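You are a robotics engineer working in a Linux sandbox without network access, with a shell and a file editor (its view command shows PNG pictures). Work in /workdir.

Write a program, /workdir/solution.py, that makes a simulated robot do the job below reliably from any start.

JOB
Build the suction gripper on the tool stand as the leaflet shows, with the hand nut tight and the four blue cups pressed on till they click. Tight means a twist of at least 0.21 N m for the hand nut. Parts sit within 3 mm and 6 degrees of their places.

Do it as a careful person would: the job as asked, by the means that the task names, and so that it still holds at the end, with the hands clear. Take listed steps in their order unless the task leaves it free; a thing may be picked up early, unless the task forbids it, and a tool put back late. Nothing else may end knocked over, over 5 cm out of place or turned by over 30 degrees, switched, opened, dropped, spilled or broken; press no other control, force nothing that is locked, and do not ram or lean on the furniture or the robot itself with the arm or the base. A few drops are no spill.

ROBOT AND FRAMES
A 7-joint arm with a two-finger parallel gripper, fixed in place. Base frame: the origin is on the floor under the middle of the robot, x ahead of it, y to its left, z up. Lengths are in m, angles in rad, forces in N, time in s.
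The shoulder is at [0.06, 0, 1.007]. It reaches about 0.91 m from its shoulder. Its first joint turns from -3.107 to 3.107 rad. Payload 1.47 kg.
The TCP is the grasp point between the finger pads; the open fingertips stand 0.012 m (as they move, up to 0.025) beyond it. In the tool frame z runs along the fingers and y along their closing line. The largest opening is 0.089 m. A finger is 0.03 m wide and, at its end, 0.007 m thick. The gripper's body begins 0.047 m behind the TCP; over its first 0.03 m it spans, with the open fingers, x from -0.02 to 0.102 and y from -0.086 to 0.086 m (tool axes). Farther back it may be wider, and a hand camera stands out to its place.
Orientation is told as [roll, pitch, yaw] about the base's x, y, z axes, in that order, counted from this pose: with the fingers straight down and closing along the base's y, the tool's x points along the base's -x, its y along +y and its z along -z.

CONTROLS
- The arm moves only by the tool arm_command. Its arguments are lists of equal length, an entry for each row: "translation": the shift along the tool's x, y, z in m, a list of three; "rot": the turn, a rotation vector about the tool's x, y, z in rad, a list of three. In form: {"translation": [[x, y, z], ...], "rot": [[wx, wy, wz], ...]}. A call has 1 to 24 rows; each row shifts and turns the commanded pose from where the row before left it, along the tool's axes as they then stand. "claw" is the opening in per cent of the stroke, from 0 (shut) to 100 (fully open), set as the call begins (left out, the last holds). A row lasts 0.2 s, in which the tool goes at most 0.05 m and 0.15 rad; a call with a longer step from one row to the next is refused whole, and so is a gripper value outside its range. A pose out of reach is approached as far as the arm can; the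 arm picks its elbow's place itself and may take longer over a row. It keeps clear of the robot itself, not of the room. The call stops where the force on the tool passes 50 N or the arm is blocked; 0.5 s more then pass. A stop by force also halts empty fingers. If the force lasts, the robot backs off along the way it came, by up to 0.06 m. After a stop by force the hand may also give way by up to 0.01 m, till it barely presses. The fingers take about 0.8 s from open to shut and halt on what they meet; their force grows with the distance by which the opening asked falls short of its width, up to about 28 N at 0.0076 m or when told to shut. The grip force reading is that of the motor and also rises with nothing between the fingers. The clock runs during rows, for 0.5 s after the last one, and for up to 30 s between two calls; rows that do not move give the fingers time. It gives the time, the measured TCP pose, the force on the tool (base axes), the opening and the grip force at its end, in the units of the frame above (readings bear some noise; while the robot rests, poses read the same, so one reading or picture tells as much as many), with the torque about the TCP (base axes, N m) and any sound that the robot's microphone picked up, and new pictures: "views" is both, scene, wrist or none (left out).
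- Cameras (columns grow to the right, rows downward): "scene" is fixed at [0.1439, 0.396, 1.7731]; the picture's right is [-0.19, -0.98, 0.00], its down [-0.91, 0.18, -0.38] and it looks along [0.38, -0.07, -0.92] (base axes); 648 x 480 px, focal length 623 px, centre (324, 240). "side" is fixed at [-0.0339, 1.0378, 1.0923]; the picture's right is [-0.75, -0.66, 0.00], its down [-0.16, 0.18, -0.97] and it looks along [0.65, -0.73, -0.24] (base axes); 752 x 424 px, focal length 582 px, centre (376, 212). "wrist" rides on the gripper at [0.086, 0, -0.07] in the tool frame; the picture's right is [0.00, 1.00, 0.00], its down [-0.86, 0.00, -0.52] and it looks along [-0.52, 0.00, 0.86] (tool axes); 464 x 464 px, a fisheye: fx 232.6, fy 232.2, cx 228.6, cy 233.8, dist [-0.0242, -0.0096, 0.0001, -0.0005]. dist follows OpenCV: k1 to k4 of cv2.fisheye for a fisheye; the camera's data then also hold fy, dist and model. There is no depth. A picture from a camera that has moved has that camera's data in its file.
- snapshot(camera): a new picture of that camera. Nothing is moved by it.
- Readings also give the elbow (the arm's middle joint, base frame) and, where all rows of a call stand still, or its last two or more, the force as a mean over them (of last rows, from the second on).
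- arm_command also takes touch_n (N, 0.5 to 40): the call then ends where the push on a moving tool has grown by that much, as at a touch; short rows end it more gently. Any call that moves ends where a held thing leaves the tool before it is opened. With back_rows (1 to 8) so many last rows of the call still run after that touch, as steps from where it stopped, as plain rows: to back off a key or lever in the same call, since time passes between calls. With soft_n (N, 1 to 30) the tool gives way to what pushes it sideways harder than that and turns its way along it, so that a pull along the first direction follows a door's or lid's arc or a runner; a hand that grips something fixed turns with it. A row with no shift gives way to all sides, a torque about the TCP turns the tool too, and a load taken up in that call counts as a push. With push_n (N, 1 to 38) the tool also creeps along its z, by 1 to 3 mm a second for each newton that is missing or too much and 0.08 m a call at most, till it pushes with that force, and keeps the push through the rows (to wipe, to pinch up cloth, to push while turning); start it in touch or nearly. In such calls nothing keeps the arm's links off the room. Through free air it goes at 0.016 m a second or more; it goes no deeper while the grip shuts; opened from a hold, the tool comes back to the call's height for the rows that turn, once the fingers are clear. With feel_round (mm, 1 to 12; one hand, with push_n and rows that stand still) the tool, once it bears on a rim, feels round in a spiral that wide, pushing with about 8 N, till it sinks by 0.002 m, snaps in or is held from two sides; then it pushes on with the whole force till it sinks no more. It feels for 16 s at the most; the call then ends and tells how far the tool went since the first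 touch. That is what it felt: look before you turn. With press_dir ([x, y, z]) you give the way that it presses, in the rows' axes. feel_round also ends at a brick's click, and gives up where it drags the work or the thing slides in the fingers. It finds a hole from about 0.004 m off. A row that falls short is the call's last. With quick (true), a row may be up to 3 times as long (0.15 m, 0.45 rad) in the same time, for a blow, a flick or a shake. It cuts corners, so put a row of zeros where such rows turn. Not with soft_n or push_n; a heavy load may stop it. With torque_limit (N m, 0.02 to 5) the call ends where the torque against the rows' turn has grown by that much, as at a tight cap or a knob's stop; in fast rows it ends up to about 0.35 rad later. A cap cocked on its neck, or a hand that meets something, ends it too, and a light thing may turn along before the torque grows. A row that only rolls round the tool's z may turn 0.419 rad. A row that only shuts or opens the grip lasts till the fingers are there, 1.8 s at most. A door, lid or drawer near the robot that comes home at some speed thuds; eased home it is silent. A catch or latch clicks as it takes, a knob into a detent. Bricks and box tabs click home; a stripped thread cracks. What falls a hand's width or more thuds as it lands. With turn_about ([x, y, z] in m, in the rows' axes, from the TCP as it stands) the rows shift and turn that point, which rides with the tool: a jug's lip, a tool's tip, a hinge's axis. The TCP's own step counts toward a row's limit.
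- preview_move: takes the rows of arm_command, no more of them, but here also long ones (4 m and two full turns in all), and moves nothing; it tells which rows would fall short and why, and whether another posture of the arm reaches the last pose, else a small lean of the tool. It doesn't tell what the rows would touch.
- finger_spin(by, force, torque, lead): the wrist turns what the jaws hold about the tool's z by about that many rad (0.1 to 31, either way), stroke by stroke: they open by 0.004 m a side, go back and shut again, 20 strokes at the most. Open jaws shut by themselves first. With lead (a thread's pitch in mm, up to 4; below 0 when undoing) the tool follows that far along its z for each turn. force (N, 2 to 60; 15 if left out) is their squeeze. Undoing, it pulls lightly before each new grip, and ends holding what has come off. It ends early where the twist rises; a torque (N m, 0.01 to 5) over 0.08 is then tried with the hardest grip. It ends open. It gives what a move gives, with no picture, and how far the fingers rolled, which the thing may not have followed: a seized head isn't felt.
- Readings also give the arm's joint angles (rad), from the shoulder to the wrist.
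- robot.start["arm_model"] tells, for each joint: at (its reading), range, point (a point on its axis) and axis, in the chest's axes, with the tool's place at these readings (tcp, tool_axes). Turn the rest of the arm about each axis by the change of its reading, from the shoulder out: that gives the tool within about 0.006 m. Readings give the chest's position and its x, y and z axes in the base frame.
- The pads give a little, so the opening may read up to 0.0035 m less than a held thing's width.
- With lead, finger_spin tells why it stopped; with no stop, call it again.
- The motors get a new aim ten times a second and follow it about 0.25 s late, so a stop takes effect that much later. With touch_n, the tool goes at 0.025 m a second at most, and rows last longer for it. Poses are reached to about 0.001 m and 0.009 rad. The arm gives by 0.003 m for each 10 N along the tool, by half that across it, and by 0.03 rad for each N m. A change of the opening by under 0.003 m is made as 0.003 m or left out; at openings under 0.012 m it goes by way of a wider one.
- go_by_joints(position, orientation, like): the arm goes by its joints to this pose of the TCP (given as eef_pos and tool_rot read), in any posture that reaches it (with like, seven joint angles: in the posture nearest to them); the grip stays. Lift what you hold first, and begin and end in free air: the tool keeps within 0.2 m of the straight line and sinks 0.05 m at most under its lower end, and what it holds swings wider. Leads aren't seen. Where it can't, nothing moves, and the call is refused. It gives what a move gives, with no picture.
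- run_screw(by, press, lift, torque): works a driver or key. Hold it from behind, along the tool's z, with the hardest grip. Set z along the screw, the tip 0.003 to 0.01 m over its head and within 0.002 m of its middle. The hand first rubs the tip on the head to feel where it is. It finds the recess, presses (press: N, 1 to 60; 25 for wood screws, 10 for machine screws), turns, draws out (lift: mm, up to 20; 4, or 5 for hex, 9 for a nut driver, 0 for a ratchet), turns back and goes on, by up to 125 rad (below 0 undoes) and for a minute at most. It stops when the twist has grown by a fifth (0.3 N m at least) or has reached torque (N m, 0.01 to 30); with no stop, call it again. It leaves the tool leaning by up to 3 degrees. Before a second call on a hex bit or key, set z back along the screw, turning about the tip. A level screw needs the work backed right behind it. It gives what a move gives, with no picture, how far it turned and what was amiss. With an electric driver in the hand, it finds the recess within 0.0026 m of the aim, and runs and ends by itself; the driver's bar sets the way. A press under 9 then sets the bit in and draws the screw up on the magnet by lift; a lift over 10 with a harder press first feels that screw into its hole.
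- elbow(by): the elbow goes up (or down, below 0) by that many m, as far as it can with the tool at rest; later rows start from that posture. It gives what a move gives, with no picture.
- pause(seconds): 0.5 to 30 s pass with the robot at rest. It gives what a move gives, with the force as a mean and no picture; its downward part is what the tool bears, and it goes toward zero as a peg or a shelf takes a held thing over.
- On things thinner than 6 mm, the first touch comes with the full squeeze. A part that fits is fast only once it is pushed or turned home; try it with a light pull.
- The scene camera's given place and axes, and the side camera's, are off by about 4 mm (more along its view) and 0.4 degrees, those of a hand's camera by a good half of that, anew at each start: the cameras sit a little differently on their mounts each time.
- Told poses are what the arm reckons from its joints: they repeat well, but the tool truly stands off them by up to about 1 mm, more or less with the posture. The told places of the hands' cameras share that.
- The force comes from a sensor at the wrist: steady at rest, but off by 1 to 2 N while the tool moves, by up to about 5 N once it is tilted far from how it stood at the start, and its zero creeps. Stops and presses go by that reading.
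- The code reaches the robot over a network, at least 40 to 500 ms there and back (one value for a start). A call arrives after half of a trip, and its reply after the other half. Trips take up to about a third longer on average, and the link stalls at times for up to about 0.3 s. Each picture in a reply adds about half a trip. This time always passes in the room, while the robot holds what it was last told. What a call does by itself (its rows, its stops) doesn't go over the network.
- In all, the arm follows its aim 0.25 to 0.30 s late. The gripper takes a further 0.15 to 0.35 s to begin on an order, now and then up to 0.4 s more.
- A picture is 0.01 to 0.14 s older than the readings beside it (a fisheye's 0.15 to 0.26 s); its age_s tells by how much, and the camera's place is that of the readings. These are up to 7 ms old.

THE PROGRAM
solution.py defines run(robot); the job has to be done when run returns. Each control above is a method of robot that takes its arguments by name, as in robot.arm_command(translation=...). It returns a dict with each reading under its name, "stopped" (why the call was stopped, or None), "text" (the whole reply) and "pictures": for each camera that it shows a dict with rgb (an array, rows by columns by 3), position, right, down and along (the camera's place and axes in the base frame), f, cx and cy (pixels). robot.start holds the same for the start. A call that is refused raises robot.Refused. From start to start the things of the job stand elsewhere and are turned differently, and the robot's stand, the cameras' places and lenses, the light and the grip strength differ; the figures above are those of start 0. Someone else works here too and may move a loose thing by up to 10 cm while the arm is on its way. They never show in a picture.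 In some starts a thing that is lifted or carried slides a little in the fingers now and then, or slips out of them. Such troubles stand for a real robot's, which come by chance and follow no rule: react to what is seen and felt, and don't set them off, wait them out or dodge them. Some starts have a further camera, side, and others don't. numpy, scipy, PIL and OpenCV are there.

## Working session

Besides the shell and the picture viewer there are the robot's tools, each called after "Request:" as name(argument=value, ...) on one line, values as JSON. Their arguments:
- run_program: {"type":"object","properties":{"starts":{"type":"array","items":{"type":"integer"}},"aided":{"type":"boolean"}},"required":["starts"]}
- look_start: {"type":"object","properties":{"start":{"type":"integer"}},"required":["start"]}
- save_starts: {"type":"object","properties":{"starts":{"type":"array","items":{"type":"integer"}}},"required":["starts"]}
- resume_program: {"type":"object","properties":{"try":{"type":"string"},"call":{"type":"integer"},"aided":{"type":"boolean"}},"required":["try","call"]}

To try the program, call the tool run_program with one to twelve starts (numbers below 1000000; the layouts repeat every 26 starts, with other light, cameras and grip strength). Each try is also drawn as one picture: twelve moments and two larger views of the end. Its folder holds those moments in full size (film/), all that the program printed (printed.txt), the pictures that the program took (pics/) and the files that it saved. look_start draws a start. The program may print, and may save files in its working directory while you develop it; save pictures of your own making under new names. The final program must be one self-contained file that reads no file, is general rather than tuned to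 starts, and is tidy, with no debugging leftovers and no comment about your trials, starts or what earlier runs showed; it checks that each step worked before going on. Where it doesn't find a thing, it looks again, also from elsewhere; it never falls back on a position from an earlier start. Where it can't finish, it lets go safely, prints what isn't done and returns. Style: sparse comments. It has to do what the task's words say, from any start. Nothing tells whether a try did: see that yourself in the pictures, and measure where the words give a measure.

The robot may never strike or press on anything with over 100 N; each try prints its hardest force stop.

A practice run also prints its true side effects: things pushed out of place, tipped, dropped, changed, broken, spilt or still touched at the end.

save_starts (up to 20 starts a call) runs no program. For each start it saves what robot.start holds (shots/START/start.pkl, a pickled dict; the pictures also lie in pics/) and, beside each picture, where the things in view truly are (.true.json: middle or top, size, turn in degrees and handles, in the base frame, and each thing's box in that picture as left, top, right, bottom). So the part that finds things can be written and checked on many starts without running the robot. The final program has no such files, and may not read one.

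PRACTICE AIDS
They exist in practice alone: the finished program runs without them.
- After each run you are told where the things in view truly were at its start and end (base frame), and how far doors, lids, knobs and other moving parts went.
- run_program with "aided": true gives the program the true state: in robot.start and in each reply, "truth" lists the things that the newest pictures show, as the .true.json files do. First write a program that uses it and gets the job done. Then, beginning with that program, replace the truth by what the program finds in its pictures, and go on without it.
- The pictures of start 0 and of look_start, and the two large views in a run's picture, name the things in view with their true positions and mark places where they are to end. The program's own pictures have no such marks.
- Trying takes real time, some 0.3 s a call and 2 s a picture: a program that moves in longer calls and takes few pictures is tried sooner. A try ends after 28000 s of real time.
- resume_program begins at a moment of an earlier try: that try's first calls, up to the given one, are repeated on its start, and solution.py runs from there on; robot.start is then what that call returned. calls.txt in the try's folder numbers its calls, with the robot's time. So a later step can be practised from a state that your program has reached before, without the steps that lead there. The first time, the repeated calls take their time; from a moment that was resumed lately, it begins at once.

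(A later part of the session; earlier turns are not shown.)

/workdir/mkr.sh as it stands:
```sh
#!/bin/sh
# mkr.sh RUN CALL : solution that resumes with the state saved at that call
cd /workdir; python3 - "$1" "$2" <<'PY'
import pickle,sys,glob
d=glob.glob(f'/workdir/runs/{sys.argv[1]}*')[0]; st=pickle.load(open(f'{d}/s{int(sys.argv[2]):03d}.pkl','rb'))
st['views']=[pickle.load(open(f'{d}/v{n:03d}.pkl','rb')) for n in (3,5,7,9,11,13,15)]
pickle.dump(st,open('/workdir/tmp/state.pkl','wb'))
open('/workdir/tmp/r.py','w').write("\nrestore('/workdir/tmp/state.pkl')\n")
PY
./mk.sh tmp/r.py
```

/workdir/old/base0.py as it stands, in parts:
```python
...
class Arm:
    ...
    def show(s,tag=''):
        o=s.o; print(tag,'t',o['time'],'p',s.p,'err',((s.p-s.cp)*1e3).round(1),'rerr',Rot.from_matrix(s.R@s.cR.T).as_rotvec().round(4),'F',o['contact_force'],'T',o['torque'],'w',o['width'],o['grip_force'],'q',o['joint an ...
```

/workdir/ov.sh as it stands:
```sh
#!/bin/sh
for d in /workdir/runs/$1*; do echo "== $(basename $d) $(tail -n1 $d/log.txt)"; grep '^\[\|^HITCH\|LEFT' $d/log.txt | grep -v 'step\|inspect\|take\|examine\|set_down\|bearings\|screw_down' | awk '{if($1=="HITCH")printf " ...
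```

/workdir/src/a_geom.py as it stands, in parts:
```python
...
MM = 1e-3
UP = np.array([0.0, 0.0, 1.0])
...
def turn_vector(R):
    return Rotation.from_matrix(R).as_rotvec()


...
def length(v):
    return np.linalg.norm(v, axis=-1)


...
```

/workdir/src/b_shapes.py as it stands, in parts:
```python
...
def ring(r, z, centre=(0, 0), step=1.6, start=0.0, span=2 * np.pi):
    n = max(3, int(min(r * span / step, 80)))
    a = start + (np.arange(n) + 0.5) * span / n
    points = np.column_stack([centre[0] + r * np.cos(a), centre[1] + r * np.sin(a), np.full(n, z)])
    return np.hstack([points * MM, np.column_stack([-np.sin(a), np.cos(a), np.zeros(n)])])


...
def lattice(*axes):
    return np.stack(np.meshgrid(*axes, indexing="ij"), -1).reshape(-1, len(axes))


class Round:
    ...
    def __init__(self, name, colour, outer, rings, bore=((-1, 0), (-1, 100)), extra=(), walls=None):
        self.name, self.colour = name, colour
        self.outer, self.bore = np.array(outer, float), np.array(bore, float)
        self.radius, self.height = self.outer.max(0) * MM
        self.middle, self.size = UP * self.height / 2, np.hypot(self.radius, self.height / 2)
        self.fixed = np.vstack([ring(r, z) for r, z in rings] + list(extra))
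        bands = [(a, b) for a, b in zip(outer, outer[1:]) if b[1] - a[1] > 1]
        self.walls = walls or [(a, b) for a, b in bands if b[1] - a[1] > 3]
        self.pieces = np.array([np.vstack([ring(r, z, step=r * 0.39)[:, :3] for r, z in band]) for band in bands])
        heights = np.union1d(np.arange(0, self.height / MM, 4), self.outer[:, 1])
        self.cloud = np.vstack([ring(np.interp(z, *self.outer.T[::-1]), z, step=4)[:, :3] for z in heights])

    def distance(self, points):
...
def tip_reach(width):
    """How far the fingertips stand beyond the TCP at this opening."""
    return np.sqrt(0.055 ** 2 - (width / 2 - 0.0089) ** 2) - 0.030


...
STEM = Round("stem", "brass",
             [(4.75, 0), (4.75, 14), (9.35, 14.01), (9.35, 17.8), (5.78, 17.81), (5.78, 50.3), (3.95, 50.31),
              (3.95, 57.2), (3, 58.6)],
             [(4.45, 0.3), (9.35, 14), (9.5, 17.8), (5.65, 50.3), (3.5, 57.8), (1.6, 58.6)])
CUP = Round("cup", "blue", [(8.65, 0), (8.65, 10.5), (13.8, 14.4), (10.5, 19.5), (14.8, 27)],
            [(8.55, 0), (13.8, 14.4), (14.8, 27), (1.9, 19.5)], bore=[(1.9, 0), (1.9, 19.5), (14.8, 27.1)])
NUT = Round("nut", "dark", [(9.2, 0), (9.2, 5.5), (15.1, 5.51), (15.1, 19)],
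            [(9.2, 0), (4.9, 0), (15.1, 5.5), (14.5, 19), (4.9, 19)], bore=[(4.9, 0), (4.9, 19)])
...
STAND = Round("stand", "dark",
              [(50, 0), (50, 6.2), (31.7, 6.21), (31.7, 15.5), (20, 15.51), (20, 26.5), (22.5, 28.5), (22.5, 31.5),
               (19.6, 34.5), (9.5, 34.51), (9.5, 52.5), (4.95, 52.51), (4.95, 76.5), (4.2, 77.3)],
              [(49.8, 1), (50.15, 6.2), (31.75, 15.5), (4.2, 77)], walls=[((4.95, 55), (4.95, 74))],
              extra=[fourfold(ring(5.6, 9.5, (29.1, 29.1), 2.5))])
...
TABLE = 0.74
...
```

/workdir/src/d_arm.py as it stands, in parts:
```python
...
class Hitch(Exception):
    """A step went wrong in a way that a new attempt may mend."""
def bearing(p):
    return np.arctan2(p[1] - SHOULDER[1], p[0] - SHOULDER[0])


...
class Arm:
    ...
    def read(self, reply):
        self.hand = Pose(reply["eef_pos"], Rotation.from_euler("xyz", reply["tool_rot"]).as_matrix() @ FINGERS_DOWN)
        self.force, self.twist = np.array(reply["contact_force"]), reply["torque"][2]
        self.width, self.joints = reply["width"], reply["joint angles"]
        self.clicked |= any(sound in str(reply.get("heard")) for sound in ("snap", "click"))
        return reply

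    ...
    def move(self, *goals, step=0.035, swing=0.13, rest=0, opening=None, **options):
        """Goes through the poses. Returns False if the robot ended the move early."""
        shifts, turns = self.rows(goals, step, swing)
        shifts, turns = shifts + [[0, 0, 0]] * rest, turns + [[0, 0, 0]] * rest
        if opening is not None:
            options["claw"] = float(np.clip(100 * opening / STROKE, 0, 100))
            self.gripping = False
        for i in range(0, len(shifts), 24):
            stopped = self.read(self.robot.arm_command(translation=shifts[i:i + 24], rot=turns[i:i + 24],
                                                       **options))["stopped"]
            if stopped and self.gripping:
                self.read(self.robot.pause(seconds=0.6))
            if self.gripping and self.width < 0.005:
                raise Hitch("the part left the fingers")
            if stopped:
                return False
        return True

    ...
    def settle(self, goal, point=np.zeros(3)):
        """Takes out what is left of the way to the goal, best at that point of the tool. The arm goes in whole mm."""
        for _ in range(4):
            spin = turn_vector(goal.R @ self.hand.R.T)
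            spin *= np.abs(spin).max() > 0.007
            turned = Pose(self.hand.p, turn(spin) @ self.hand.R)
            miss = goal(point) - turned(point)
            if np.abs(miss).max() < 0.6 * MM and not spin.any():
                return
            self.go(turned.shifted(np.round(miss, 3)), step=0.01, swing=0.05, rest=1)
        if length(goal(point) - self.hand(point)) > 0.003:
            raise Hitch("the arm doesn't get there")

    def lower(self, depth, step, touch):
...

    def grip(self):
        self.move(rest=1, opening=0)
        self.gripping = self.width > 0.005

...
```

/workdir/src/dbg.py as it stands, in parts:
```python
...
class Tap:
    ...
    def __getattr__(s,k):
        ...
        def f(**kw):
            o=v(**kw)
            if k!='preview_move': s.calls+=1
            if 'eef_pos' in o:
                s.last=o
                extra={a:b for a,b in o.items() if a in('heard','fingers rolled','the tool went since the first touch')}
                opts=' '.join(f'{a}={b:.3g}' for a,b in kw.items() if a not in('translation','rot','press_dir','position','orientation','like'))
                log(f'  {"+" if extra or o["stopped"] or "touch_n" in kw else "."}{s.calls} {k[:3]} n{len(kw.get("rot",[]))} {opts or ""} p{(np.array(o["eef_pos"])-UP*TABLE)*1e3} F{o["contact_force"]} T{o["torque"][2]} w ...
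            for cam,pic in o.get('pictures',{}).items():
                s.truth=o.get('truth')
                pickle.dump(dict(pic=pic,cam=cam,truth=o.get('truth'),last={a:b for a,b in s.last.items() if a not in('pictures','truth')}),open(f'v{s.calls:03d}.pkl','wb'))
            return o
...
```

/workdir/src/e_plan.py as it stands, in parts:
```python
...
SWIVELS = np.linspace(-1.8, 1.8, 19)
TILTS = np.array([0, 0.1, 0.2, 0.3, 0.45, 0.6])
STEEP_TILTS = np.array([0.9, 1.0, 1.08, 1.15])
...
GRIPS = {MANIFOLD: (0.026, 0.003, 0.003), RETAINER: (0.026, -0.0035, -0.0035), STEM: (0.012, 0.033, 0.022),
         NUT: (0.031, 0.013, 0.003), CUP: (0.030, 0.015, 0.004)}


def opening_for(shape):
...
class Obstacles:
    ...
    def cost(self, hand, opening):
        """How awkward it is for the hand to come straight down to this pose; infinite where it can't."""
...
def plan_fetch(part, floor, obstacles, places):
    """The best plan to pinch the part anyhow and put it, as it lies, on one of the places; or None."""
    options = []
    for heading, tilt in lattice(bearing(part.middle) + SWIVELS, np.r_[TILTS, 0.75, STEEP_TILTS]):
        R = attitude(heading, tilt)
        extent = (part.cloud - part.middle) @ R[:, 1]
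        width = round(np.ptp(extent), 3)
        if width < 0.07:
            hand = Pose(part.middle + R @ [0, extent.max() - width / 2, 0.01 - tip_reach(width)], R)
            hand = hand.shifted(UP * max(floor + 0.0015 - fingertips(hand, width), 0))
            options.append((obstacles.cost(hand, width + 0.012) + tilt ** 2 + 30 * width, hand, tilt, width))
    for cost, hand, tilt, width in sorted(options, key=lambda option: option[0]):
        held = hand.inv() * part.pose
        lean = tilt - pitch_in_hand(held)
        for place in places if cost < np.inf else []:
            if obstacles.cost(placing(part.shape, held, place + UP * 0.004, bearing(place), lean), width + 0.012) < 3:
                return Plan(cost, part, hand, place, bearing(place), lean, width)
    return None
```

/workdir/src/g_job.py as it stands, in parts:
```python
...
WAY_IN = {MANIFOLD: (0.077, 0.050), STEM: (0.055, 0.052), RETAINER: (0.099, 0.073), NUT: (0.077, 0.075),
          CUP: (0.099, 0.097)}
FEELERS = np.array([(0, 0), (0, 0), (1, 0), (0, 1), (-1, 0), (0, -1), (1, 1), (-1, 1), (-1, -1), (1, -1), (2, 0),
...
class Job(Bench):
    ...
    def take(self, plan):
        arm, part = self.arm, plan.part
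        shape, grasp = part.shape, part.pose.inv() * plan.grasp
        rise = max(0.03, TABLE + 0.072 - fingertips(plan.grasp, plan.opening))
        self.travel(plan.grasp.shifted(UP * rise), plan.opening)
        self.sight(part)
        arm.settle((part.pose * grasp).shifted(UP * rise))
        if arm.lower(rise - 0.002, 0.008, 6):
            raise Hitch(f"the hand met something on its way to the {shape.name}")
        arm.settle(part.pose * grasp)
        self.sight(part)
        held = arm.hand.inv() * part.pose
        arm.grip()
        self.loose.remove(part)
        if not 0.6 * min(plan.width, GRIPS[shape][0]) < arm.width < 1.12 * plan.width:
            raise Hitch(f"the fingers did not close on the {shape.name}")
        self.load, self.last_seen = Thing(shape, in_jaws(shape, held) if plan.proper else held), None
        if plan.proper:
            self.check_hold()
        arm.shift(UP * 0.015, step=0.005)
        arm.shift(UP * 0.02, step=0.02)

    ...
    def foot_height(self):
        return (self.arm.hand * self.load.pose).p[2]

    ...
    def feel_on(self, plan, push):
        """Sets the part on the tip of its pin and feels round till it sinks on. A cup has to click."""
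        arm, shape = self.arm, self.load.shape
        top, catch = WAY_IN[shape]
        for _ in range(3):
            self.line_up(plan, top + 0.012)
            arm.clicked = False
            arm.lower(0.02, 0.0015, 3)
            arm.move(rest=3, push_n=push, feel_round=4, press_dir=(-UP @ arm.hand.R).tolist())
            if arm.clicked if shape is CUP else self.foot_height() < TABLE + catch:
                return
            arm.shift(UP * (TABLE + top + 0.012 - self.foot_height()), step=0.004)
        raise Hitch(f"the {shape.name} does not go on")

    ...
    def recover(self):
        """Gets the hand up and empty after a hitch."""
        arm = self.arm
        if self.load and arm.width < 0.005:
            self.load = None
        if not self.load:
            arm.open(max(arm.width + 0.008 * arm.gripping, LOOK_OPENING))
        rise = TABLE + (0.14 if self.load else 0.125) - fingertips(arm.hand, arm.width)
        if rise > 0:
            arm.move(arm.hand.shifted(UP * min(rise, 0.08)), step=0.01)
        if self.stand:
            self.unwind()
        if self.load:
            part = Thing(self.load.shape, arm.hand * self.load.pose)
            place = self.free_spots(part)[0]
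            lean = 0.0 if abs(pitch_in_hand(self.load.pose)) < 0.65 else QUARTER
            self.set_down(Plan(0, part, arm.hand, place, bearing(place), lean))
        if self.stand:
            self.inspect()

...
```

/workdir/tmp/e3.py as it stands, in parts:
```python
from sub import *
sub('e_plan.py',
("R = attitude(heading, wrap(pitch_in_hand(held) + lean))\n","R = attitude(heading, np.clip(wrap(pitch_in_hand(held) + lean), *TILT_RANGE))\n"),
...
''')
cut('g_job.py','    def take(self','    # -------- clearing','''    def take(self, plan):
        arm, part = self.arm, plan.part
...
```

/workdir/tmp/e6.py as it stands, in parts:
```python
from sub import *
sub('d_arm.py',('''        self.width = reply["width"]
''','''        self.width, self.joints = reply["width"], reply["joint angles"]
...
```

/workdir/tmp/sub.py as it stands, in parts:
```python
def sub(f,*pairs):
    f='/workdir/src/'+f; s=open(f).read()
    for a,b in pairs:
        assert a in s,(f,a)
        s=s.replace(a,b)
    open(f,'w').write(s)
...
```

```bash
cd /workdir && sed -n '/^\[404\] mount/,/inspect/p' runs/023_start274/log.txt | cut -c1-250 | grep -v '^  \.\|group'; sed -n '/^\[433\] mount/,/recover/p' runs/023_start268/log.txt | cut -c1-250 | grep -v '^  \.\|group'; grep -h -A3 'held@.* cup None' runs/023_start275/log.txt | cut -c1-200 | head; grep -h 'thud\|left the tool' runs/02[0-3]*/log.txt | cut -c1-190
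```

```text
[404] mount  t=820.2
  held@408 cup [641.6 298.2 110.7] y-152.4 a[0.1 0.1] d[ 0.   0.6 -2. ] | err [-1.4  0.2 -0.8] tilt 2
  +410 arm n14 touch_n=3 p[641.1 300.2 126.6] F[-0.9, -0.9, -0.6] T0.0 w29.1 j0.3  STOP stopped in row 11: the force on the tool changed by as much as was asked; the commanded pose now lies on the row's line, as far along as the
  +412 arm n3 push_n=20 feel_round=4 p[641.2 300.8 120. ] F[0.6, -2.1, 7.0] T0.01 w28.9 j0.3 {'the tool went since the first touch': [-0.0003, 0.0007, -0.0023]} 
  held@416 cup [641.1 298.9 111.6] y-152.9 a[-0.1  0.3] d[ 0.  -0.  -2.4] | err [-0.9  0.   0.1] tilt 2
  +418 arm n14 touch_n=3 p[641.4 300.1 120. ] F[-0.7, -0.8, 0.4] T0.01 w28.9 j0.3  STOP stopped in row 13: the force on the tool changed by as much as was asked; the commanded pose now lies on the row's line, as far along as the
  +420 arm n3 push_n=20 feel_round=4 p[639.  298.3 116.6] F[-0.2, -0.6, 17.4] T0.0 w28.9 j0.2 {'the tool went since the first touch': [-0.0026, -0.0017, -0.0033]} 
  held@424 cup [640.7 298.7  98.9] y-152.7 a[ 0.  -0.1] d[-0.   0.1 10.3] | err [ -3.3  -1.3 -12.6] tilt 11
  +426 arm n14 touch_n=3 p[641.2 299.  126.9] F[-0.3, -0.7, -0.1] T0.01 w28.9 j0.3  
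  +427 arm n3 push_n=20 feel_round=4 p[641.6 300.2 115.6] F[-1.0, -1.4, 0.3] T0.01 w28.9 j0.2 {'the tool went since the first touch': [-0.0003, 0.0005, -0.0095], 'heard': 'snap'} STOP stopped in row 3: it sank and bears again, or is held from two sid
[430] inspect cup [641.8 299.4  80.1] y-152.8 a[-1. -0.] t=900.9
[433] mount  t=867.2
  held@440 cup [640.9 196.7 112. ] y-161.2 a[ 0.1 -0. ] d[ 0.   0.  -2.6] | err [-1.  -0.3  0.5] tilt 1
  +444 arm n14 touch_n=3 p[641.  197.6 126.9] F[0.0, 0.4, -1.1] T0.01 w29.0 j0.3  STOP stopped in row 11: the force on the tool changed by as much as was asked; the commanded pose now lies on the row's line, as far along as the
  +446 arm n3 push_n=20 feel_round=4 p[637.4 198.2 120.8] F[0.1, -2.3, 7.3] T-0.01 w29.0 j0.3 {'the tool went since the first touch': [-0.0042, 0.0004, -0.0015]} 
  held@449 cup [640.2 197.4 109. ] y-161.5 a[0.4 0.1] d[-0.  -0.1 -0.2] | err [-2.7 -0.5 -1.5] tilt 6
  +450 arm n14 touch_n=3 p[641.7 198.1 128.3] F[0.3, 0.3, -0.7] T0.0 w29.0 j0.3  STOP stopped in row 11: the force on the tool changed by as much as was asked; the commanded pose now lies on the row's line, as far along as the
  +452 arm n3 push_n=20 feel_round=4 p[642.3 200.2 120.9] F[-0.5, -0.7, 2.5] T0.01 w29.0 j0.3 {'the tool went since the first touch': [0.0002, 0.0021, -0.0072]} STOP stopped in row 3: it sank and bears again, or is held from two sides; the commanded 
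  held@456 cup [640.6 197.4 110.9] y-160.9 a[0.3 0.1] d[-0.  0. -2.] | err [-0.3  0.5  0.4] tilt 6
  +461 arm n14 touch_n=3 p[641.8 198.3 127.7] F[0.4, 0.2, -0.4] T0.0 w29.0 j0.3  STOP stopped in row 8: the force on the tool changed by as much as was asked; the commanded pose now lies on the row's line, as far along as the 
  +463 arm n3 push_n=20 feel_round=4 p[636.9 199.2 119. ] F[5.9, -11.8, 8.3] T-0.04 w28.7 j0.3 {'the tool went since the first touch': [-0.0057, -0.0002, -0.002]} 
HITCH the cup does not go on
[464] recover t=951.4
  held@317 cup None
  .318 arm n4  p[416.2 224.4  44.7] F[-0.3, -0.3, 0.0] T0.0 w19.9 j0.2  
  .319 arm n2  p[416.1 224.4  65.2] F[-0.2, -0.5, -0.2] T0.01 w19.9 j0.2  
[319] mount  t=696.0
--
  held@363 cup None
  .364 arm n4  p[592.6 100.5  49.3] F[0.1, -0.5, -0.1] T0.0 w19.9 j-0.5  
  .365 arm n2  p[592.2 100.2  68.8] F[-0.2, -1.0, -0.3] T0.0 w19.9 j-0.5  
[365] mount  t=781.9
--
  +352 arm n20  p[620.  387.7 145.2] F[-0.2, 1.1, -0.1] T0.0 w0.0 j0.3 {'heard': 'thud'} STOP stopped in row 9: the held thing left the tool; the commanded pose is now the measured one
  +36 arm n24  p[485.5 314.9 151.4] F[-0.3, 0.2, -0.3] T0.0 w0.0 j0.8 {'heard': 'thud'} STOP stopped in row 19: the held thing left the tool; the commanded pose is now the measured one
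  +364 arm n24  p[636.7 520.5 126.2] F[-1.1, 0.7, 0.3] T-0.1 w0.0 j-0.1  STOP stopped in row 5: the held thing left the tool; the commanded pose is now the measured one
  +81 arm n2  p[466.  590.2  65.2] F[0.5, -0.3, 0.3] T0.03 w0.0 j0.0  STOP stopped in row 2: the held thing left the tool; the commanded pose is now the measured one
  +411 arm n24  p[418.7 349.2 170. ] F[0.2, 0.1, 0.1] T0.01 w0.0 j0.4 {'heard': 'thud, thud'} STOP stopped in row 18: the held thing left the tool; the commanded pose is now the measured one
  +176 arm n24  p[ 590.4 -194.1  146.4] F[-0.2, 0.1, -0.6] T-0.02 w0.0 j0.9  STOP stopped in row 5: the held thing left the tool; the commanded pose is now the measured one
  +439 arm n24  p[745.4  54.9 120.1] F[0.3, -0.7, -0.9] T0.0 w3.2 j-0.0  STOP stopped in row 5: the held thing left the tool; the commanded pose is now the measured one
  +441 arm n1 claw=33.8 p[745.   54.6 120.2] F[0.1, -0.7, -0.2] T0.0 w30.1 j-0.0 {'heard': 'thud'} 
```

```bash
cd /workdir/tmp && cat > e5.py <<'E'
from sub import *
sub('d_arm.py',
('''            if stopped and self.gripping:
                self.read(self.robot.pause(seconds=0.6))
            if self.gripping and self.width < 0.005:
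                raise Hitch("the part left the fingers")
''','''            if stopped and self.gripping:
                self.read(self.robot.pause(seconds=0.6))
            if self.gripping and (self.width < 0.005 or "left the tool" in str(stopped)):
                self.gripping = False
                raise Hitch("the part left the fingers")
'''),
('''    def grip(self):
        self.move(rest=1, opening=0)
''','''    def press(self, force, **options):
        self.move(rest=5, push_n=force, press_dir=(-UP @ self.hand.R).tolist(), **options)

    def grip(self, opening=0.0):
        self.move(rest=1, opening=opening)
'''),
('''        for _ in range(4):
            spin = turn_vector(goal.R @ self.hand.R.T)''','''        free = self.force
        for _ in range(4):
            spin = turn_vector(goal.R @ self.hand.R.T)'''),
('''step=0.01, swing=0.05, rest=1)
''','''step=0.01, swing=0.05, rest=1)
            if length(self.force) > length(free) + 6:
                raise Hitch("something is in the way")
'''),
)
sub('e_plan.py',
('''         NUT: (0.031, 0.013, 0.003), CUP: (0.030, 0.015, 0.004)}
''','''         NUT: (0.031, 0.013, 0.003), CUP: (0.030, 0.015, 0.004)}
SOFT_HOLD = 0.025  # the opening that holds a rubber cup without crushing it
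'''),
('''    for heading, tilt in lattice(bearing(part.middle) + SWIVELS, np.r_[TILTS, 0.75, STEEP_TILTS]):
''','''    for heading, tilt, depth in lattice(bearing(part.middle) + SWIVELS, np.r_[TILTS, 0.75, STEEP_TILTS], [0.01, 0.002]):
'''),
("0.01 - tip_reach(width)], R)","depth - tip_reach(width)], R)"),
("            options.append((obstacles.cost(hand, width + 0.012) + tilt ** 2 + 30 * width, hand, tilt, width))","            options.append((obstacles.cost(hand, width + 0.012) + tilt ** 2 + 30 * width - 300 * depth, hand, tilt, width))"),
)
sub('b_shapes.py',
('''        heights = np.union1d(np.arange(0, self.height / MM, 4), self.outer[:, 1])
        self.cloud = np.vstack([ring(np.interp(z, *self.outer.T[::-1]), z, step=4)[:, :3] for z in heights])
''','''        profile = [np.linspace(a, b, int(length(b - a) / 4.5) + 1, endpoint=False) for a, b in zip(self.outer, self.outer[1:])]
        self.cloud = np.vstack([ring(r, z, step=4) for r, z in np.vstack(profile + [self.outer[-1]])] + list(extra))[:, :3]
'''))
sub('g_job.py',
("        arm.grip()\n        self.loose.remove(part)","        arm.grip(SOFT_HOLD * (shape is CUP))\n        self.loose.remove(part)"),
("CUP: (0.099, 0.097)}","CUP: (0.099, 0.0955)}"),
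('''            arm.move(rest=3, push_n=push, feel_round=4, press_dir=(-UP @ arm.hand.R).tolist())
''','''            arm.press(5)
            if shape is NUT or self.foot_height() > TABLE + catch:
                arm.press(push, feel_round=4)
            if shape is CUP and not arm.clicked and self.foot_height() < TABLE + catch:
                arm.press(push)
'''),
('''        if self.load and arm.width < 0.005:
            self.load = None
''','''        if not arm.gripping:
            self.load = None
'''),
)
sub('dbg.py',(''' j{o["joint angles"][2]:.1f}\'''',''' g{o["grip_force"]:.0f} j{o["joint angles"][2]:.1f}\''''),('''or "touch_n" in kw else''','''or "touch_n" in kw or "push_n" in kw else'''))
E
python e5.py; cd ..; ./mkr.sh 021_start210 486; cd tmp; python -c "
from dev import *
print([len(s.cloud) for s in (STEM,CUP,NUT,STAND)])"
```

```text
[177, 167, 153, 1226]
```

Request:
resume_program(try="021_start210", call=486, aided=true)

```text
start 210: the program ran to its end; ended at 2105 s after 600 calls; force stops 0; side effects: none; picture: runs/024_start210/film.png
truly, at the start (base frame, m): cross manifold middle [0.41, 0.414, 0.75], turned 21.0 degrees; cross retainer middle [0.74, 0.47, 0.758], turned -90.0 degrees; brass stem middle [0.475, 0.265, 0.769], turned 57.0 degrees; brass stem middle [0.59, 0.244, 0.769], turned -46.0 degrees; brass stem middle [0.615, 0.178, 0.774], turned 92.0 degrees; brass stem middle [0.683, 0.211, 0.769], turned 65.0 degrees; suction cup middle [0.626, 0.405, 0.754], turned 85.0 degrees; suction cup middle [0.503, 0.114, 0.754], turned 25.0 degrees; suction cup middle [0.693, -0.06, 0.754], turned -133.0 degrees; suction cup middle [0.777, 0.191, 0.754], turned 78.0 degrees; hand nut middle [0.716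, 0.369, 0.749], turned 92.0 degrees
truly, at the end (base frame, m): cross manifold middle [0.64, 0.3, 0.785], turned -2.0 degrees; cross retainer middle [0.641, 0.3, 0.801], turned -92.0 degrees; brass stem middle [0.691, 0.299, 0.809], turned 40.0 degrees; brass stem middle [0.642, 0.351, 0.809], turned -45.0 degrees; brass stem middle [0.639, 0.25, 0.809], turned 97.0 degrees; brass stem middle [0.591, 0.302, 0.809], turned 178.0 degrees; suction cup middle [0.691, 0.299, 0.845], turned 13.0 degrees; suction cup middle [0.591, 0.302, 0.845], turned 41.0 degrees; suction cup middle [0.639, 0.25, 0.845], turned -102.0 degrees; suction cup middle [0.642, 0.351, 0.845], turned 91.0 degrees; hand nut middle [0.64, 0.3, 0.813], turned 34.0 degrees
Hitch: the cup does not go on
Hitch: no cup is to be found
Hitch: no cup is to be found
Hitch: no cup is to be found
Hitch: no cup is to be found
Hitch: no cup is to be found
Hitch: no cup is to be found
Not done: 1 x cup
```

```bash
cd /workdir && ./ov.sh 024; grep -v 'step\|follow\|claw=33.8\|fit@\|  plan\|spot' runs/024_start210/log.txt | cut -c1-210 | head -120
```

```text
== 024_start210 END 600 calls 1085 s
[4]move_aside:cup [25]move_aside:cup [54]move_aside:cup [93]m !the cup does not go on | [124]recover LEFT cup [143]move_aside:cup [168]move_aside:cup [202]m LEFT cup [236]overview [254]overview [272]overview !no cup is to be found | [290]recover [297]overview [315]overview [333]overview !no cup is to be found | [351]recover [360]overview [378]overview [396]overview !no cup is to be found | [414]recover [421]overview [439]overview [457]overview !no cup is to be found | [475]recover [484]overview [502]overview [520]overview !no cup is to be found | [538]recover [545]overview [563]overview [581]overview !no cup is to be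 found | 
[0] examine cup [634.2 652.6  11.7] y90.0 a[ 0.  56.9] t=1028.5
[4] move_aside cup [633.8 653.4   9.3] y89.7 a[-1.9 54.7] t=1034.9
  FETCH cup 0.1s cost 1.22 swivel 0.20 tilt 1.08 w 0.034 -> [380.4 357.4   0. ] lean -1.23
[4] take  t=1034.9
  .5 arm n9 claw=51.9 p[624.9 656.9  96.4] F[-0.2, 0.7, -3.0] T-0.08 w46.5 g0 j0.6  
  .7 arm n2  p[624.  657.5  96.7] F[-0.3, 0.5, -3.1] T-0.07 w46.5 g0 j0.6  
  +8 arm n9 touch_n=6 p[624.6 656.8  27.9] F[-0.1, 0.6, -3.1] T-0.08 w46.5 g0 j0.7  
  .9 arm n2  p[624.5 657.2  26.3] F[-0.2, 0.8, -2.9] T-0.09 w46.5 g0 j0.7  
  .11 arm n1 claw=28.2 p[624.3 657.1  26.2] F[-0.5, 0.8, -2.8] T-0.13 w26.7 g5 j0.7  
  .12 arm n4  p[624.6 656.5  40.7] F[-0.1, 0.8, -3.1] T-0.09 w26.7 g4 j0.6  
  .13 arm n2  p[624.4 657.2  61.1] F[-0.4, 0.7, -3.4] T-0.12 w26.7 g4 j0.6  
[13] set_down  t=1050.5
  .14 arm n24  p[407.3 393.   56.8] F[-0.4, 0.5, -3.3] T-0.09 w26.7 g5 j-0.0  
  .15 arm n6  p[371.6 349.3  55.9] F[-0.5, 0.4, -3.4] T-0.09 w26.7 g4 j-0.0  
  .16 arm n2  p[371.2 350.2  56.1] F[-0.5, 0.3, -3.4] T-0.09 w26.7 g4 j-0.0  
  .17 arm n2  p[369.8 350.4  55.9] F[-0.4, 0.3, -3.2] T-0.08 w26.7 g4 j-0.0  
  +18 arm n7 touch_n=4 p[370.4 350.6  35.7] F[-0.5, 0.4, -3.1] T-0.09 w26.7 g5 j-0.0  
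  +19 arm n10 touch_n=2.5 p[370.6 350.5  26.1] F[-0.4, 0.3, -2.8] T-0.07 w26.7 g5 j-0.0  
  .20 arm n1 claw=47.4 p[370.6 350.7  25.1] F[-0.4, 0.1, -2.8] T-0.06 w41.8 g0 j-0.0  
  .21 arm n3  p[369.7 349.9  65.1] F[-0.6, 0.3, -3.2] T-0.1 w41.8 g0 j-0.0  
[21] examine cup [378.4 344.9   9.1] y78.6 a[ 9.7 54. ] t=1068.7
[25] move_aside cup [373.5 344.5  11.8] y63.2 a[18.3 51.8] t=1076.0
[25] take  t=1076.0
  .26 arm n12 claw=47.4 p[377.3 358.3  95.9] F[-0.1, 0.8, -0.6] T-0.01 w41.8 g0 j0.9  
  .28 arm n2  p[380. 359.  96.] F[-0.3, 1.1, -0.7] T-0.01 w41.8 g0 j0.9  
  .29 arm n2  p[379.3 359.9  96.4] F[-0.1, 1.0, -0.6] T-0.01 w41.8 g0 j0.9  
  .30 arm n2  p[378.7 360.5  95. ] F[-0.2, 0.9, -0.5] T-0.01 w41.8 g0 j0.9  
  .31 arm n2  p[380.1 358.9  96.3] F[0.0, 1.2, -0.6] T-0.01 w41.8 g0 j0.9  
  +32 arm n8 touch_n=6 p[380.2 359.4  32.4] F[-0.4, 1.0, -0.6] T-0.01 w41.8 g0 j0.8  
  .33 arm n2  p[378.6 359.1  31.5] F[-0.2, 0.8, -0.7] T-0.01 w41.8 g0 j0.8  
  .34 arm n2  p[379.7 360.   30.4] F[-0.1, 0.8, -0.6] T-0.01 w41.8 g0 j0.8  
  .36 arm n1 claw=28.2 p[380.  360.9  30.4] F[0.0, 1.1, -0.7] T-0.01 w26.4 g3 j0.7  
  held@37 cup [375.4 347.7  11.9] y-109.2 a[17.2 50.9] d[ 0.8 -0.2 -0. ] | err [0.4 3.7 3.5] tilt 72
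  .38 arm n4  p[380.1 360.2  44.8] F[-0.1, 0.9, -0.5] T-0.01 w26.4 g2 j0.8  
  .39 arm n2  p[379.7 359.8  64.7] F[-0.1, 0.9, -0.7] T-0.01 w26.4 g3 j0.8  
[39] set_down  t=1097.0
  .40 arm n16  p[352.  328.6  57.6] F[0.0, 1.1, -0.6] T-0.01 w26.4 g2 j1.1  
  held@41 cup [363.6 321.9  36. ] y-28.4 a[-44.4  24. ] d[ 0.6 -0.1  3.1] | err [-3.8  1.6  2.4] tilt 72
  .42 arm n4  p[350.7 329.8  57.7] F[-0.4, 0.5, -0.8] T-0.01 w26.4 g2 j1.1  
  +43 arm n7 touch_n=4 p[350.3 330.1  38.3] F[-0.4, 0.5, -0.6] T-0.01 w26.4 g2 j1.0  
  +44 arm n11 touch_n=2.5 p[350.4 329.7  29.5] F[-0.3, 1.0, -0.7] T-0.02 w26.4 g2 j1.0  STOP stopped in row 11: the force on the tool changed by as much as was asked; the commanded pose now lies on the row's li
  .45 pau n0 seconds=0.6 p[350.3 329.9  29.7] F[-0.1, 0.8, -0.6] T-0.02 w26.4 g2 j1.0  
  .46 arm n1 claw=47.4 p[350.4 329.9  29.7] F[-0.2, 0.8, -0.5] T-0.02 w41.8 g0 j1.0  
  .47 arm n3  p[350.6 329.3  69.4] F[-0.4, 0.7, -0.8] T-0.01 w41.8 g0 j1.1  
  .48 arm n24  p[432.5 254.9 275.4] F[-0.3, 0.3, -1.9] T-0.04 w41.8 g0 j2.6  
  .49 arm n1  p[432.5 255.  275.3] F[-0.3, 0.3, -1.7] T-0.04 w41.8 g0 j2.6  
  .50 go_ n0  p[432.5 255.4 275.5] F[-0.3, 0.5, -1.6] T-0.06 w41.8 g0 j0.5  
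[50] examine cup [365.2 321.6  10.2] y-28.7 a[-48.2  26.2] t=1123.3
[54] move_aside cup [367.8 320.   13.3] y-31.6 a[-49.7  28.3] t=1128.6
[54] take  t=1128.6
  .55 arm n18 claw=47.4 p[344.7 333.1  97.4] F[-0.7, -0.4, -1.3] T0.11 w41.8 g0 j0.3  
  .57 arm n2  p[344.7 333.2  98.4] F[-1.0, -0.6, -1.2] T0.15 w41.8 g0 j0.3  
  +58 arm n9 touch_n=6 p[345.  332.9  30.5] F[-0.6, -0.6, -1.2] T0.12 w41.8 g0 j0.3  
  .59 arm n2  p[344.1 333.5  28.6] F[-0.7, -0.8, -1.2] T0.14 w41.8 g0 j0.3  
  .60 arm n2  p[344.4 331.8  28.7] F[-1.0, -0.6, -1.0] T0.15 w41.8 g0 j0.3  
  .61 arm n2  p[343.7 332.9  28.7] F[-0.8, -0.6, -1.2] T0.14 w41.8 g0 j0.3  
  .62 arm n2  p[345.2 333.   28.7] F[-0.7, -0.6, -0.8] T0.14 w41.8 g0 j0.3  
  .64 arm n1 claw=28.2 p[345.1 333.1  28.6] F[-0.5, -0.5, -0.8] T0.11 w26.4 g3 j0.3  
  held@65 cup [366.4 320.6  19.1] y154.2 a[-49.5  28.7] d[ 4.2  0.3 -4.3] | err [-1.3  0.4  6. ] tilt 85
  .66 arm n4  p[345.2 332.6  43. ] F[-0.7, -0.4, -1.3] T0.11 w26.4 g2 j0.3  
  .67 arm n2  p[344.6 332.6  63.3] F[-0.7, -0.7, -1.2] T0.13 w26.4 g3 j0.3  
[67] set_down  t=1151.2
  .68 arm n21  p[390.2 367.8  56.7] F[0.1, 1.4, 0.5] T0.08 w26.0 g2 j0.5  
  held@69 cup None
  +70 arm n6 touch_n=4 p[390.1 368.2  39.6] F[0.0, 0.9, 0.5] T0.04 w26.0 g2 j0.5  
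  +71 arm n10 touch_n=2.5 p[389.9 367.3  30. ] F[0.0, 1.3, 0.5] T0.07 w26.0 g3 j0.5  
  .72 arm n1 claw=47.4 p[390.  367.4  30.2] F[0.1, 1.1, 0.5] T0.06 w41.8 g0 j0.5  
  .73 arm n3  p[389.6 367.4  70.8] F[0.1, 1.2, 0.3] T0.06 w41.8 g0 j0.5  
  .74 arm n19  p[432.1 254.6 276.1] F[-0.4, 0.5, -1.7] T-0.05 w41.8 g0 j0.4  
  .75 go_ n0  p[432.1 254.9 276.1] F[0.0, 0.2, -1.5] T-0.03 w41.8 g0 j0.5  
[75] examine cup [380.6 357.1   3.7] y-132.1 a[-0.1 -0.2] t=1170.1
[79] take  t=1175.4
  .80 arm n8 claw=47.4 p[377.9 352.8  96.7] F[-0.1, 0.9, -0.8] T-0.02 w41.8 g0 j0.9  
  .82 arm n2  p[376.4 354.3  96.5] F[-0.3, 0.9, -0.6] T-0.02 w41.8 g0 j0.9  
  .83 arm n2  p[377.7 352.9  97.5] F[0.1, 0.5, -0.8] T-0.01 w41.8 g0 j1.0  
  +84 arm n9 touch_n=6 p[377.4 353.7  32.5] F[-0.2, 0.9, -0.6] T-0.01 w41.8 g0 j0.7  
  .85 arm n2  p[377.7 353.4  30.7] F[0.0, 0.7, -0.8] T-0.01 w41.8 g0 j0.7  
  .86 arm n2  p[377.8 353.5  29.6] F[-0.3, 0.8, -0.5] T-0.01 w41.8 g0 j0.7  
  .87 arm n2  p[376.4 353.4  29.8] F[0.0, 1.2, -0.5] T-0.02 w41.8 g0 j0.7  
  .88 arm n2  p[376.4 353.4  29.7] F[-0.1, 1.1, -0.8] T-0.02 w41.8 g0 j0.7  
  .90 arm n1 claw=28.2 p[377.1 354.   29.9] F[0.0, 1.1, 0.4] T-0.02 w26.0 g2 j0.7  
  held@91 cup [379.2 356.4   2.2] y-132.1 a[-0.1  0.1] d[ 0.2 -0.1 -2. ] | err [1.1 1.4 1.7] tilt 2
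  .92 arm n4  p[376.5 353.9  44.4] F[-0.1, 0.8, -0.8] T-0.02 w26.0 g2 j0.8  
  .93 arm n2  p[376.9 353.4  64.3] F[0.0, 0.9, -0.8] T-0.02 w26.0 g3 j0.8  
[93] mount  t=1195.0
  .94 arm n24  p[589.4 317.3 174.8] F[-0.4, 0.8, -0.8] T-0.02 w26.0 g2 j0.7  
  .95 arm n12  p[688.5 298.8 148.4] F[0.0, 0.9, -0.8] T-0.01 w28.8 g10 j0.6  
  .96 arm n2  p[688.2 298.3 141. ] F[-0.1, 0.8, -0.7] T-0.02 w28.8 g10 j0.6  
  .97 arm n2  p[688.5 297.9 140.9] F[-0.1, 0.9, -0.5] T-0.02 w28.8 g10 j0.6  
  held@98 cup [691.  299.6 113.6] y-154.3 a[0.3 0. ] d[-0.  -0.3 -0.4] | err [2.1 0.6 2.1] tilt 2
  +99 arm n14 touch_n=3 p[689.5 297.7 122.3] F[0.3, 0.7, 0.2] T-0.01 w28.8 g10 j0.6  STOP stopped in row 14: the force on the tool changed by as much as was asked; the commanded pose now lies on the row's line,
  .100 pau n0 seconds=0.6 p[689.5 297.7 122.3] F[0.2, 0.6, 0.0] T-0.01 w28.8 g10 j0.6  
  +101 arm n5 push_n=5 p[690.  297.9 122. ] F[-0.4, 0.7, 5.3] T-0.01 w28.8 g10 j0.6  
  +102 arm n5 push_n=20 p[691.1 299.2 113.4] F[0.0, 1.1, 12.4] T-0.01 w28.8 g12 j0.6  
  .103 arm n7  p[689.2 298.1 127.8] F[0.0, 0.7, -0.8] T-0.01 w28.8 g11 j0.6  
  .104 arm n3  p[688.7 297.3 141.6] F[-0.3, 0.6, -0.7] T-0.02 w28.8 g11 j0.6  
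  .105 arm n2  p[688.8 297.  140.4] F[-0.2, 0.4, -0.8] T-0.01 w28.8 g12 j0.6  
  held@106 cup [691.6 298.5 123.2] y-154.3 a[-0.1  0.2] d[  1.1  -0.1 -10.4] | err [2.6 1.5 3.7] tilt 3
  .107 arm n3  p[687.9 296.8 130.3] F[-0.1, 0.5, -0.7] T-0.01 w28.8 g11 j0.6  
  .108 arm n2  p[688.  298.3 130.7] F[-0.1, 0.9, -0.5] T-0.02 w28.8 g12 j0.6  
  .109 arm n2  p[688.1 297.  130.7] F[-0.1, 0.9, -0.9] T-0.01 w28.8 g12 j0.6  
  +110 arm n14 touch_n=3 p[688.  297.5 119.6] F[0.3, 0.5, 0.1] T-0.01 w28.8 g11 j0.6  STOP stopped in row 9: the force on the tool changed by as much as was asked; the commanded pose now lies on the row's line,
  .111 pau n0 seconds=0.6 p[688.  297.5 119.6] F[0.1, 0.8, -0.1] T-0.01 w28.8 g11 j0.6  
  +112 arm n5 push_n=5 p[688.3 297.9 114.1] F[1.3, 2.0, 2.8] T-0.01 w28.8 g11 j0.6  
  +113 arm n5 push_n=20 p[691.3 298.6 108.9] F[0.1, 1.0, 15.0] T-0.01 w29.5 g14 j0.6  
  .114 arm n6  p[688.2 297.  114.5] F[-0.1, 0.5, -0.5] T-0.02 w28.5 g11 j0.6  
  .115 arm n3  p[688.6 297.4 131.7] F[0.0, 0.5, -0.7] T-0.01 w28.5 g11 j0.6  
  .116 arm n2  p[688.7 297.2 129.9] F[-0.1, 0.6, -0.9] T-0.01 w28.5 g11 j0.6  
  held@117 cup [691.5 298.7 107. ] y-154.4 a[ 0.1 -0. ] d[-0.6  0.   5.7] | err [ 1.5  0.7 -6.5] tilt 5
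  .118 arm n2  p[687.4 297.9 136.7] F[-0.1, 0.6, -0.8] T-0.01 w28.5 g12 j0.6  
  .119 arm n2  p[687.2 296.1 135.6] F[-0.3, 0.8, -0.5] T-0.01 w28.5 g11 j0.6  
  .120 arm n2  p[687.5 297.5 135.5] F[-0.3, 0.5, -0.7] T-0.01 w28.5 g11 j0.6  
  +121 arm n14 touch_n=3 p[687.5 297.  115.6] F[0.0, 0.7, -0.6] T-0.01 w28.5 g11 j0.6  
  +122 arm n5 push_n=5 p[688.9 297.6 109.4] F[-0.1, 0.8, 4.6] T-0.01 w29.1 g12 j0.6  
  +123 arm n5 push_n=20 p[691.5 299.2 103.7] F[0.0, 0.6, 14.4] T-0.01 w30.1 g14 j0.6  
  .124 arm n9  p[688.3 297.9 120.7] F[-0.3, 0.4, -0.5] T-0.02 w28.8 g11 j0.6  
HITCH the cup does not go on
[124] recover t=1254.4
  .125 arm n5  p[687.8 297.9 166.6] F[-0.1, 0.7, -0.8] T-0.01 w27.6 g9 j0.6  
  .126 arm n20  p[466.6 193.5 275.7] F[-0.3, 0.2, -1.7] T-0.02 w27.6 g9 j0.6  
```

```bash
cd /workdir && sed -n '/^\[202\] mount/,/^\[254\]/p' runs/024_start210/log.txt | grep -v 'step\|claw=33.8' | cut -c1-230 | head -70
```

```text
[202] mount  t=1405.6
  .203 arm n24  p[646.9 298.8 176. ] F[-0.3, 0.5, -0.7] T-0.02 w26.0 g3 j0.7  
  .204 arm n8  p[688.8 298.8 150. ] F[-0.1, 0.6, -0.6] T-0.02 w28.5 g7 j0.6  
  .205 arm n2  p[689.  297.4 141.6] F[-0.2, 0.5, -0.8] T-0.02 w28.8 g9 j0.6  
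  .206 arm n2  p[689.1 299.  140.7] F[-0.2, 0.7, -0.9] T-0.02 w28.8 g10 j0.6  
  .207 arm n2  p[688.9 297.4 140.8] F[-0.2, 0.4, -0.6] T-0.01 w28.8 g10 j0.6  
  held@208 cup [690.7 298.1 110.9] y-154.5 a[-0.1  0.1] d[-0.   0.2 -0.1] | err [ 0.7  0.1 -0.6] tilt 0
  fit@208 line_up group [-0.4 -0.1  0. ] y-0.0 a[0. 0.] d[-0.3 -0.1 -0. ] s0.79 
  +209 arm n14 touch_n=3 p[688.7 297.6 122.1] F[0.0, 0.6, 0.3] T-0.02 w28.8 g9 j0.6  STOP stopped in row 14: the force on the tool changed by as much as was asked; the commanded pose now lies on the row's line, as far along as the
  .210 pau n0 seconds=0.6 p[688.7 297.7 122.1] F[0.0, 0.4, -0.2] T-0.01 w28.8 g10 j0.6  
  +211 arm n5 push_n=5 p[689.1 297.8 121.9] F[-0.2, 0.5, 4.9] T-0.02 w28.8 g9 j0.6  
  +212 arm n5 push_n=20 p[690.7 299.1 112.2] F[0.0, 0.3, 11.9] T-0.01 w29.5 g11 j0.6  
  .213 arm n8  p[688.3 297.5 128.4] F[-0.1, 0.3, -1.0] T-0.02 w28.8 g10 j0.6  
  .214 arm n3  p[689.7 298.  140.5] F[0.1, 0.5, -1.0] T-0.02 w28.8 g10 j0.6  
  held@215 cup [691.4 298.9 111.5] y-154.7 a[-0.1  0.1] d[ 0.1 -0.1 -1. ] | err [ 0.3  0.9 -9. ] tilt 3
  fit@215 line_up group [0.1 0.  0. ] y0.0 a[0. 0.] d[ 0.1  0.  -0. ] s0.80 
  +216 arm n14 touch_n=3 p[689.2 297.6 119.8] F[-0.1, 0.6, -0.8] T-0.02 w28.8 g10 j0.6  
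  +217 arm n5 push_n=5 p[690.4 298.  112.2] F[0.1, 0.9, 4.6] T-0.02 w28.8 g9 j0.6  
  +218 arm n5 push_n=20 p[691.9 299.4 105.6] F[-0.7, 0.6, 13.5] T-0.02 w29.5 g13 j0.6  
  .219 arm n9  p[689.6 297.5 126.9] F[0.0, 0.6, -0.8] T-0.02 w28.8 g12 j0.6  
  .220 arm n3  p[688.3 297.3 141.2] F[0.2, 0.6, -0.7] T-0.02 w28.8 g12 j0.6  
  .221 arm n2  p[689.4 298.3 140.7] F[0.0, 0.7, -0.7] T-0.02 w28.8 g12 j0.6  
  held@222 cup [691.2 299.3 112.7] y-154.3 a[-0.4  0.1] d[ 0.2 -0.1 -2. ] | err [  1.1   1.3 -14.8] tilt 2
  fit@222 line_up group [-0.3 -0.2  0. ] y0.0 a[0. 0.] d[-0.3 -0.2 -0. ] s0.81 
  .223 arm n2  p[689.5 298.2 138.7] F[0.0, 0.4, -0.8] T-0.01 w28.8 g12 j0.6  
  .224 arm n2  p[689.6 296.8 139. ] F[-0.1, 0.5, -0.7] T-0.02 w28.8 g12 j0.6  
  .225 arm n2  p[688.8 297.7 138.8] F[0.1, 0.6, -0.6] T-0.01 w28.8 g12 j0.6  
  +226 arm n14 touch_n=3 p[687.7 297.6 119.3] F[-0.1, 0.2, -0.9] T-0.01 w28.8 g12 j0.6  
  +227 arm n5 push_n=5 p[687.4 297.6 111.9] F[-2.6, -0.8, 5.9] T-0.02 w29.1 g13 j0.6  
  +228 arm n5 push_n=20 p[689.8 298.4 100.8] F[-0.8, -0.5, 11.2] T-0.01 w29.5 g13 j0.6 {'heard': 'snap'} 
  .229 arm n1 claw=47.4 p[689.8 298.4 100. ] F[-0.1, 0.3, -0.1] T-0.01 w41.5 g0 j0.6  
  .230 arm n3  p[687.7 297.6 129.6] F[0.1, 0.4, -0.7] T-0.01 w41.5 g0 j0.6  
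[230] inspect cup [691.8 299.6  73.1] y-154.9 a[-0.7 -0.5] t=1460.5
  fit@234 follow group [0.2 0.  0. ] y0.0 a[ 0. -0.] d[0.3 0.  0. ] s0.80 
  fit@234 follow group [ 0.1 -0.1  0. ] y0.0 a[ 0. -0.] d[ 0. -0.  0.] s0.80 
  fit@234 <genexpr> cup [685.2 298.8  76.2] y-153.5 a[14.7  0.4] d[-2.9 -0.6  2.7] s0.37 | err [ -2.3  -0.1 -15.7] tilt 0
  fit@234 has_left cup [685.2 298.8  76.2] y-153.6 a[14.7  0.4] d[0. 0. 0.] s0.38 | err [ -2.3  -0.1 -15.7] tilt 0
  LEFT cup [685.2 298.8  76.2] y-153.5 a[14.7  0.4] | err [ -2.3  -0.1 -15.7] tilt 0
  spot cup []
  .235 arm n8  p[431.3 254.  275.8] F[0.0, 0.3, -1.7] T-0.02 w29.5 g0 j0.5  
  .236 go_ n0  p[431.4 254.  275.9] F[0.0, 0.1, -1.8] T-0.01 w29.5 g0 j0.5  
[236] overview  t=1472.9
  spot cup []
  spot cup []
  spot cup []
  spot cup []
  spot cup []
  spot cup []
[254] overview  t=1501.8
```

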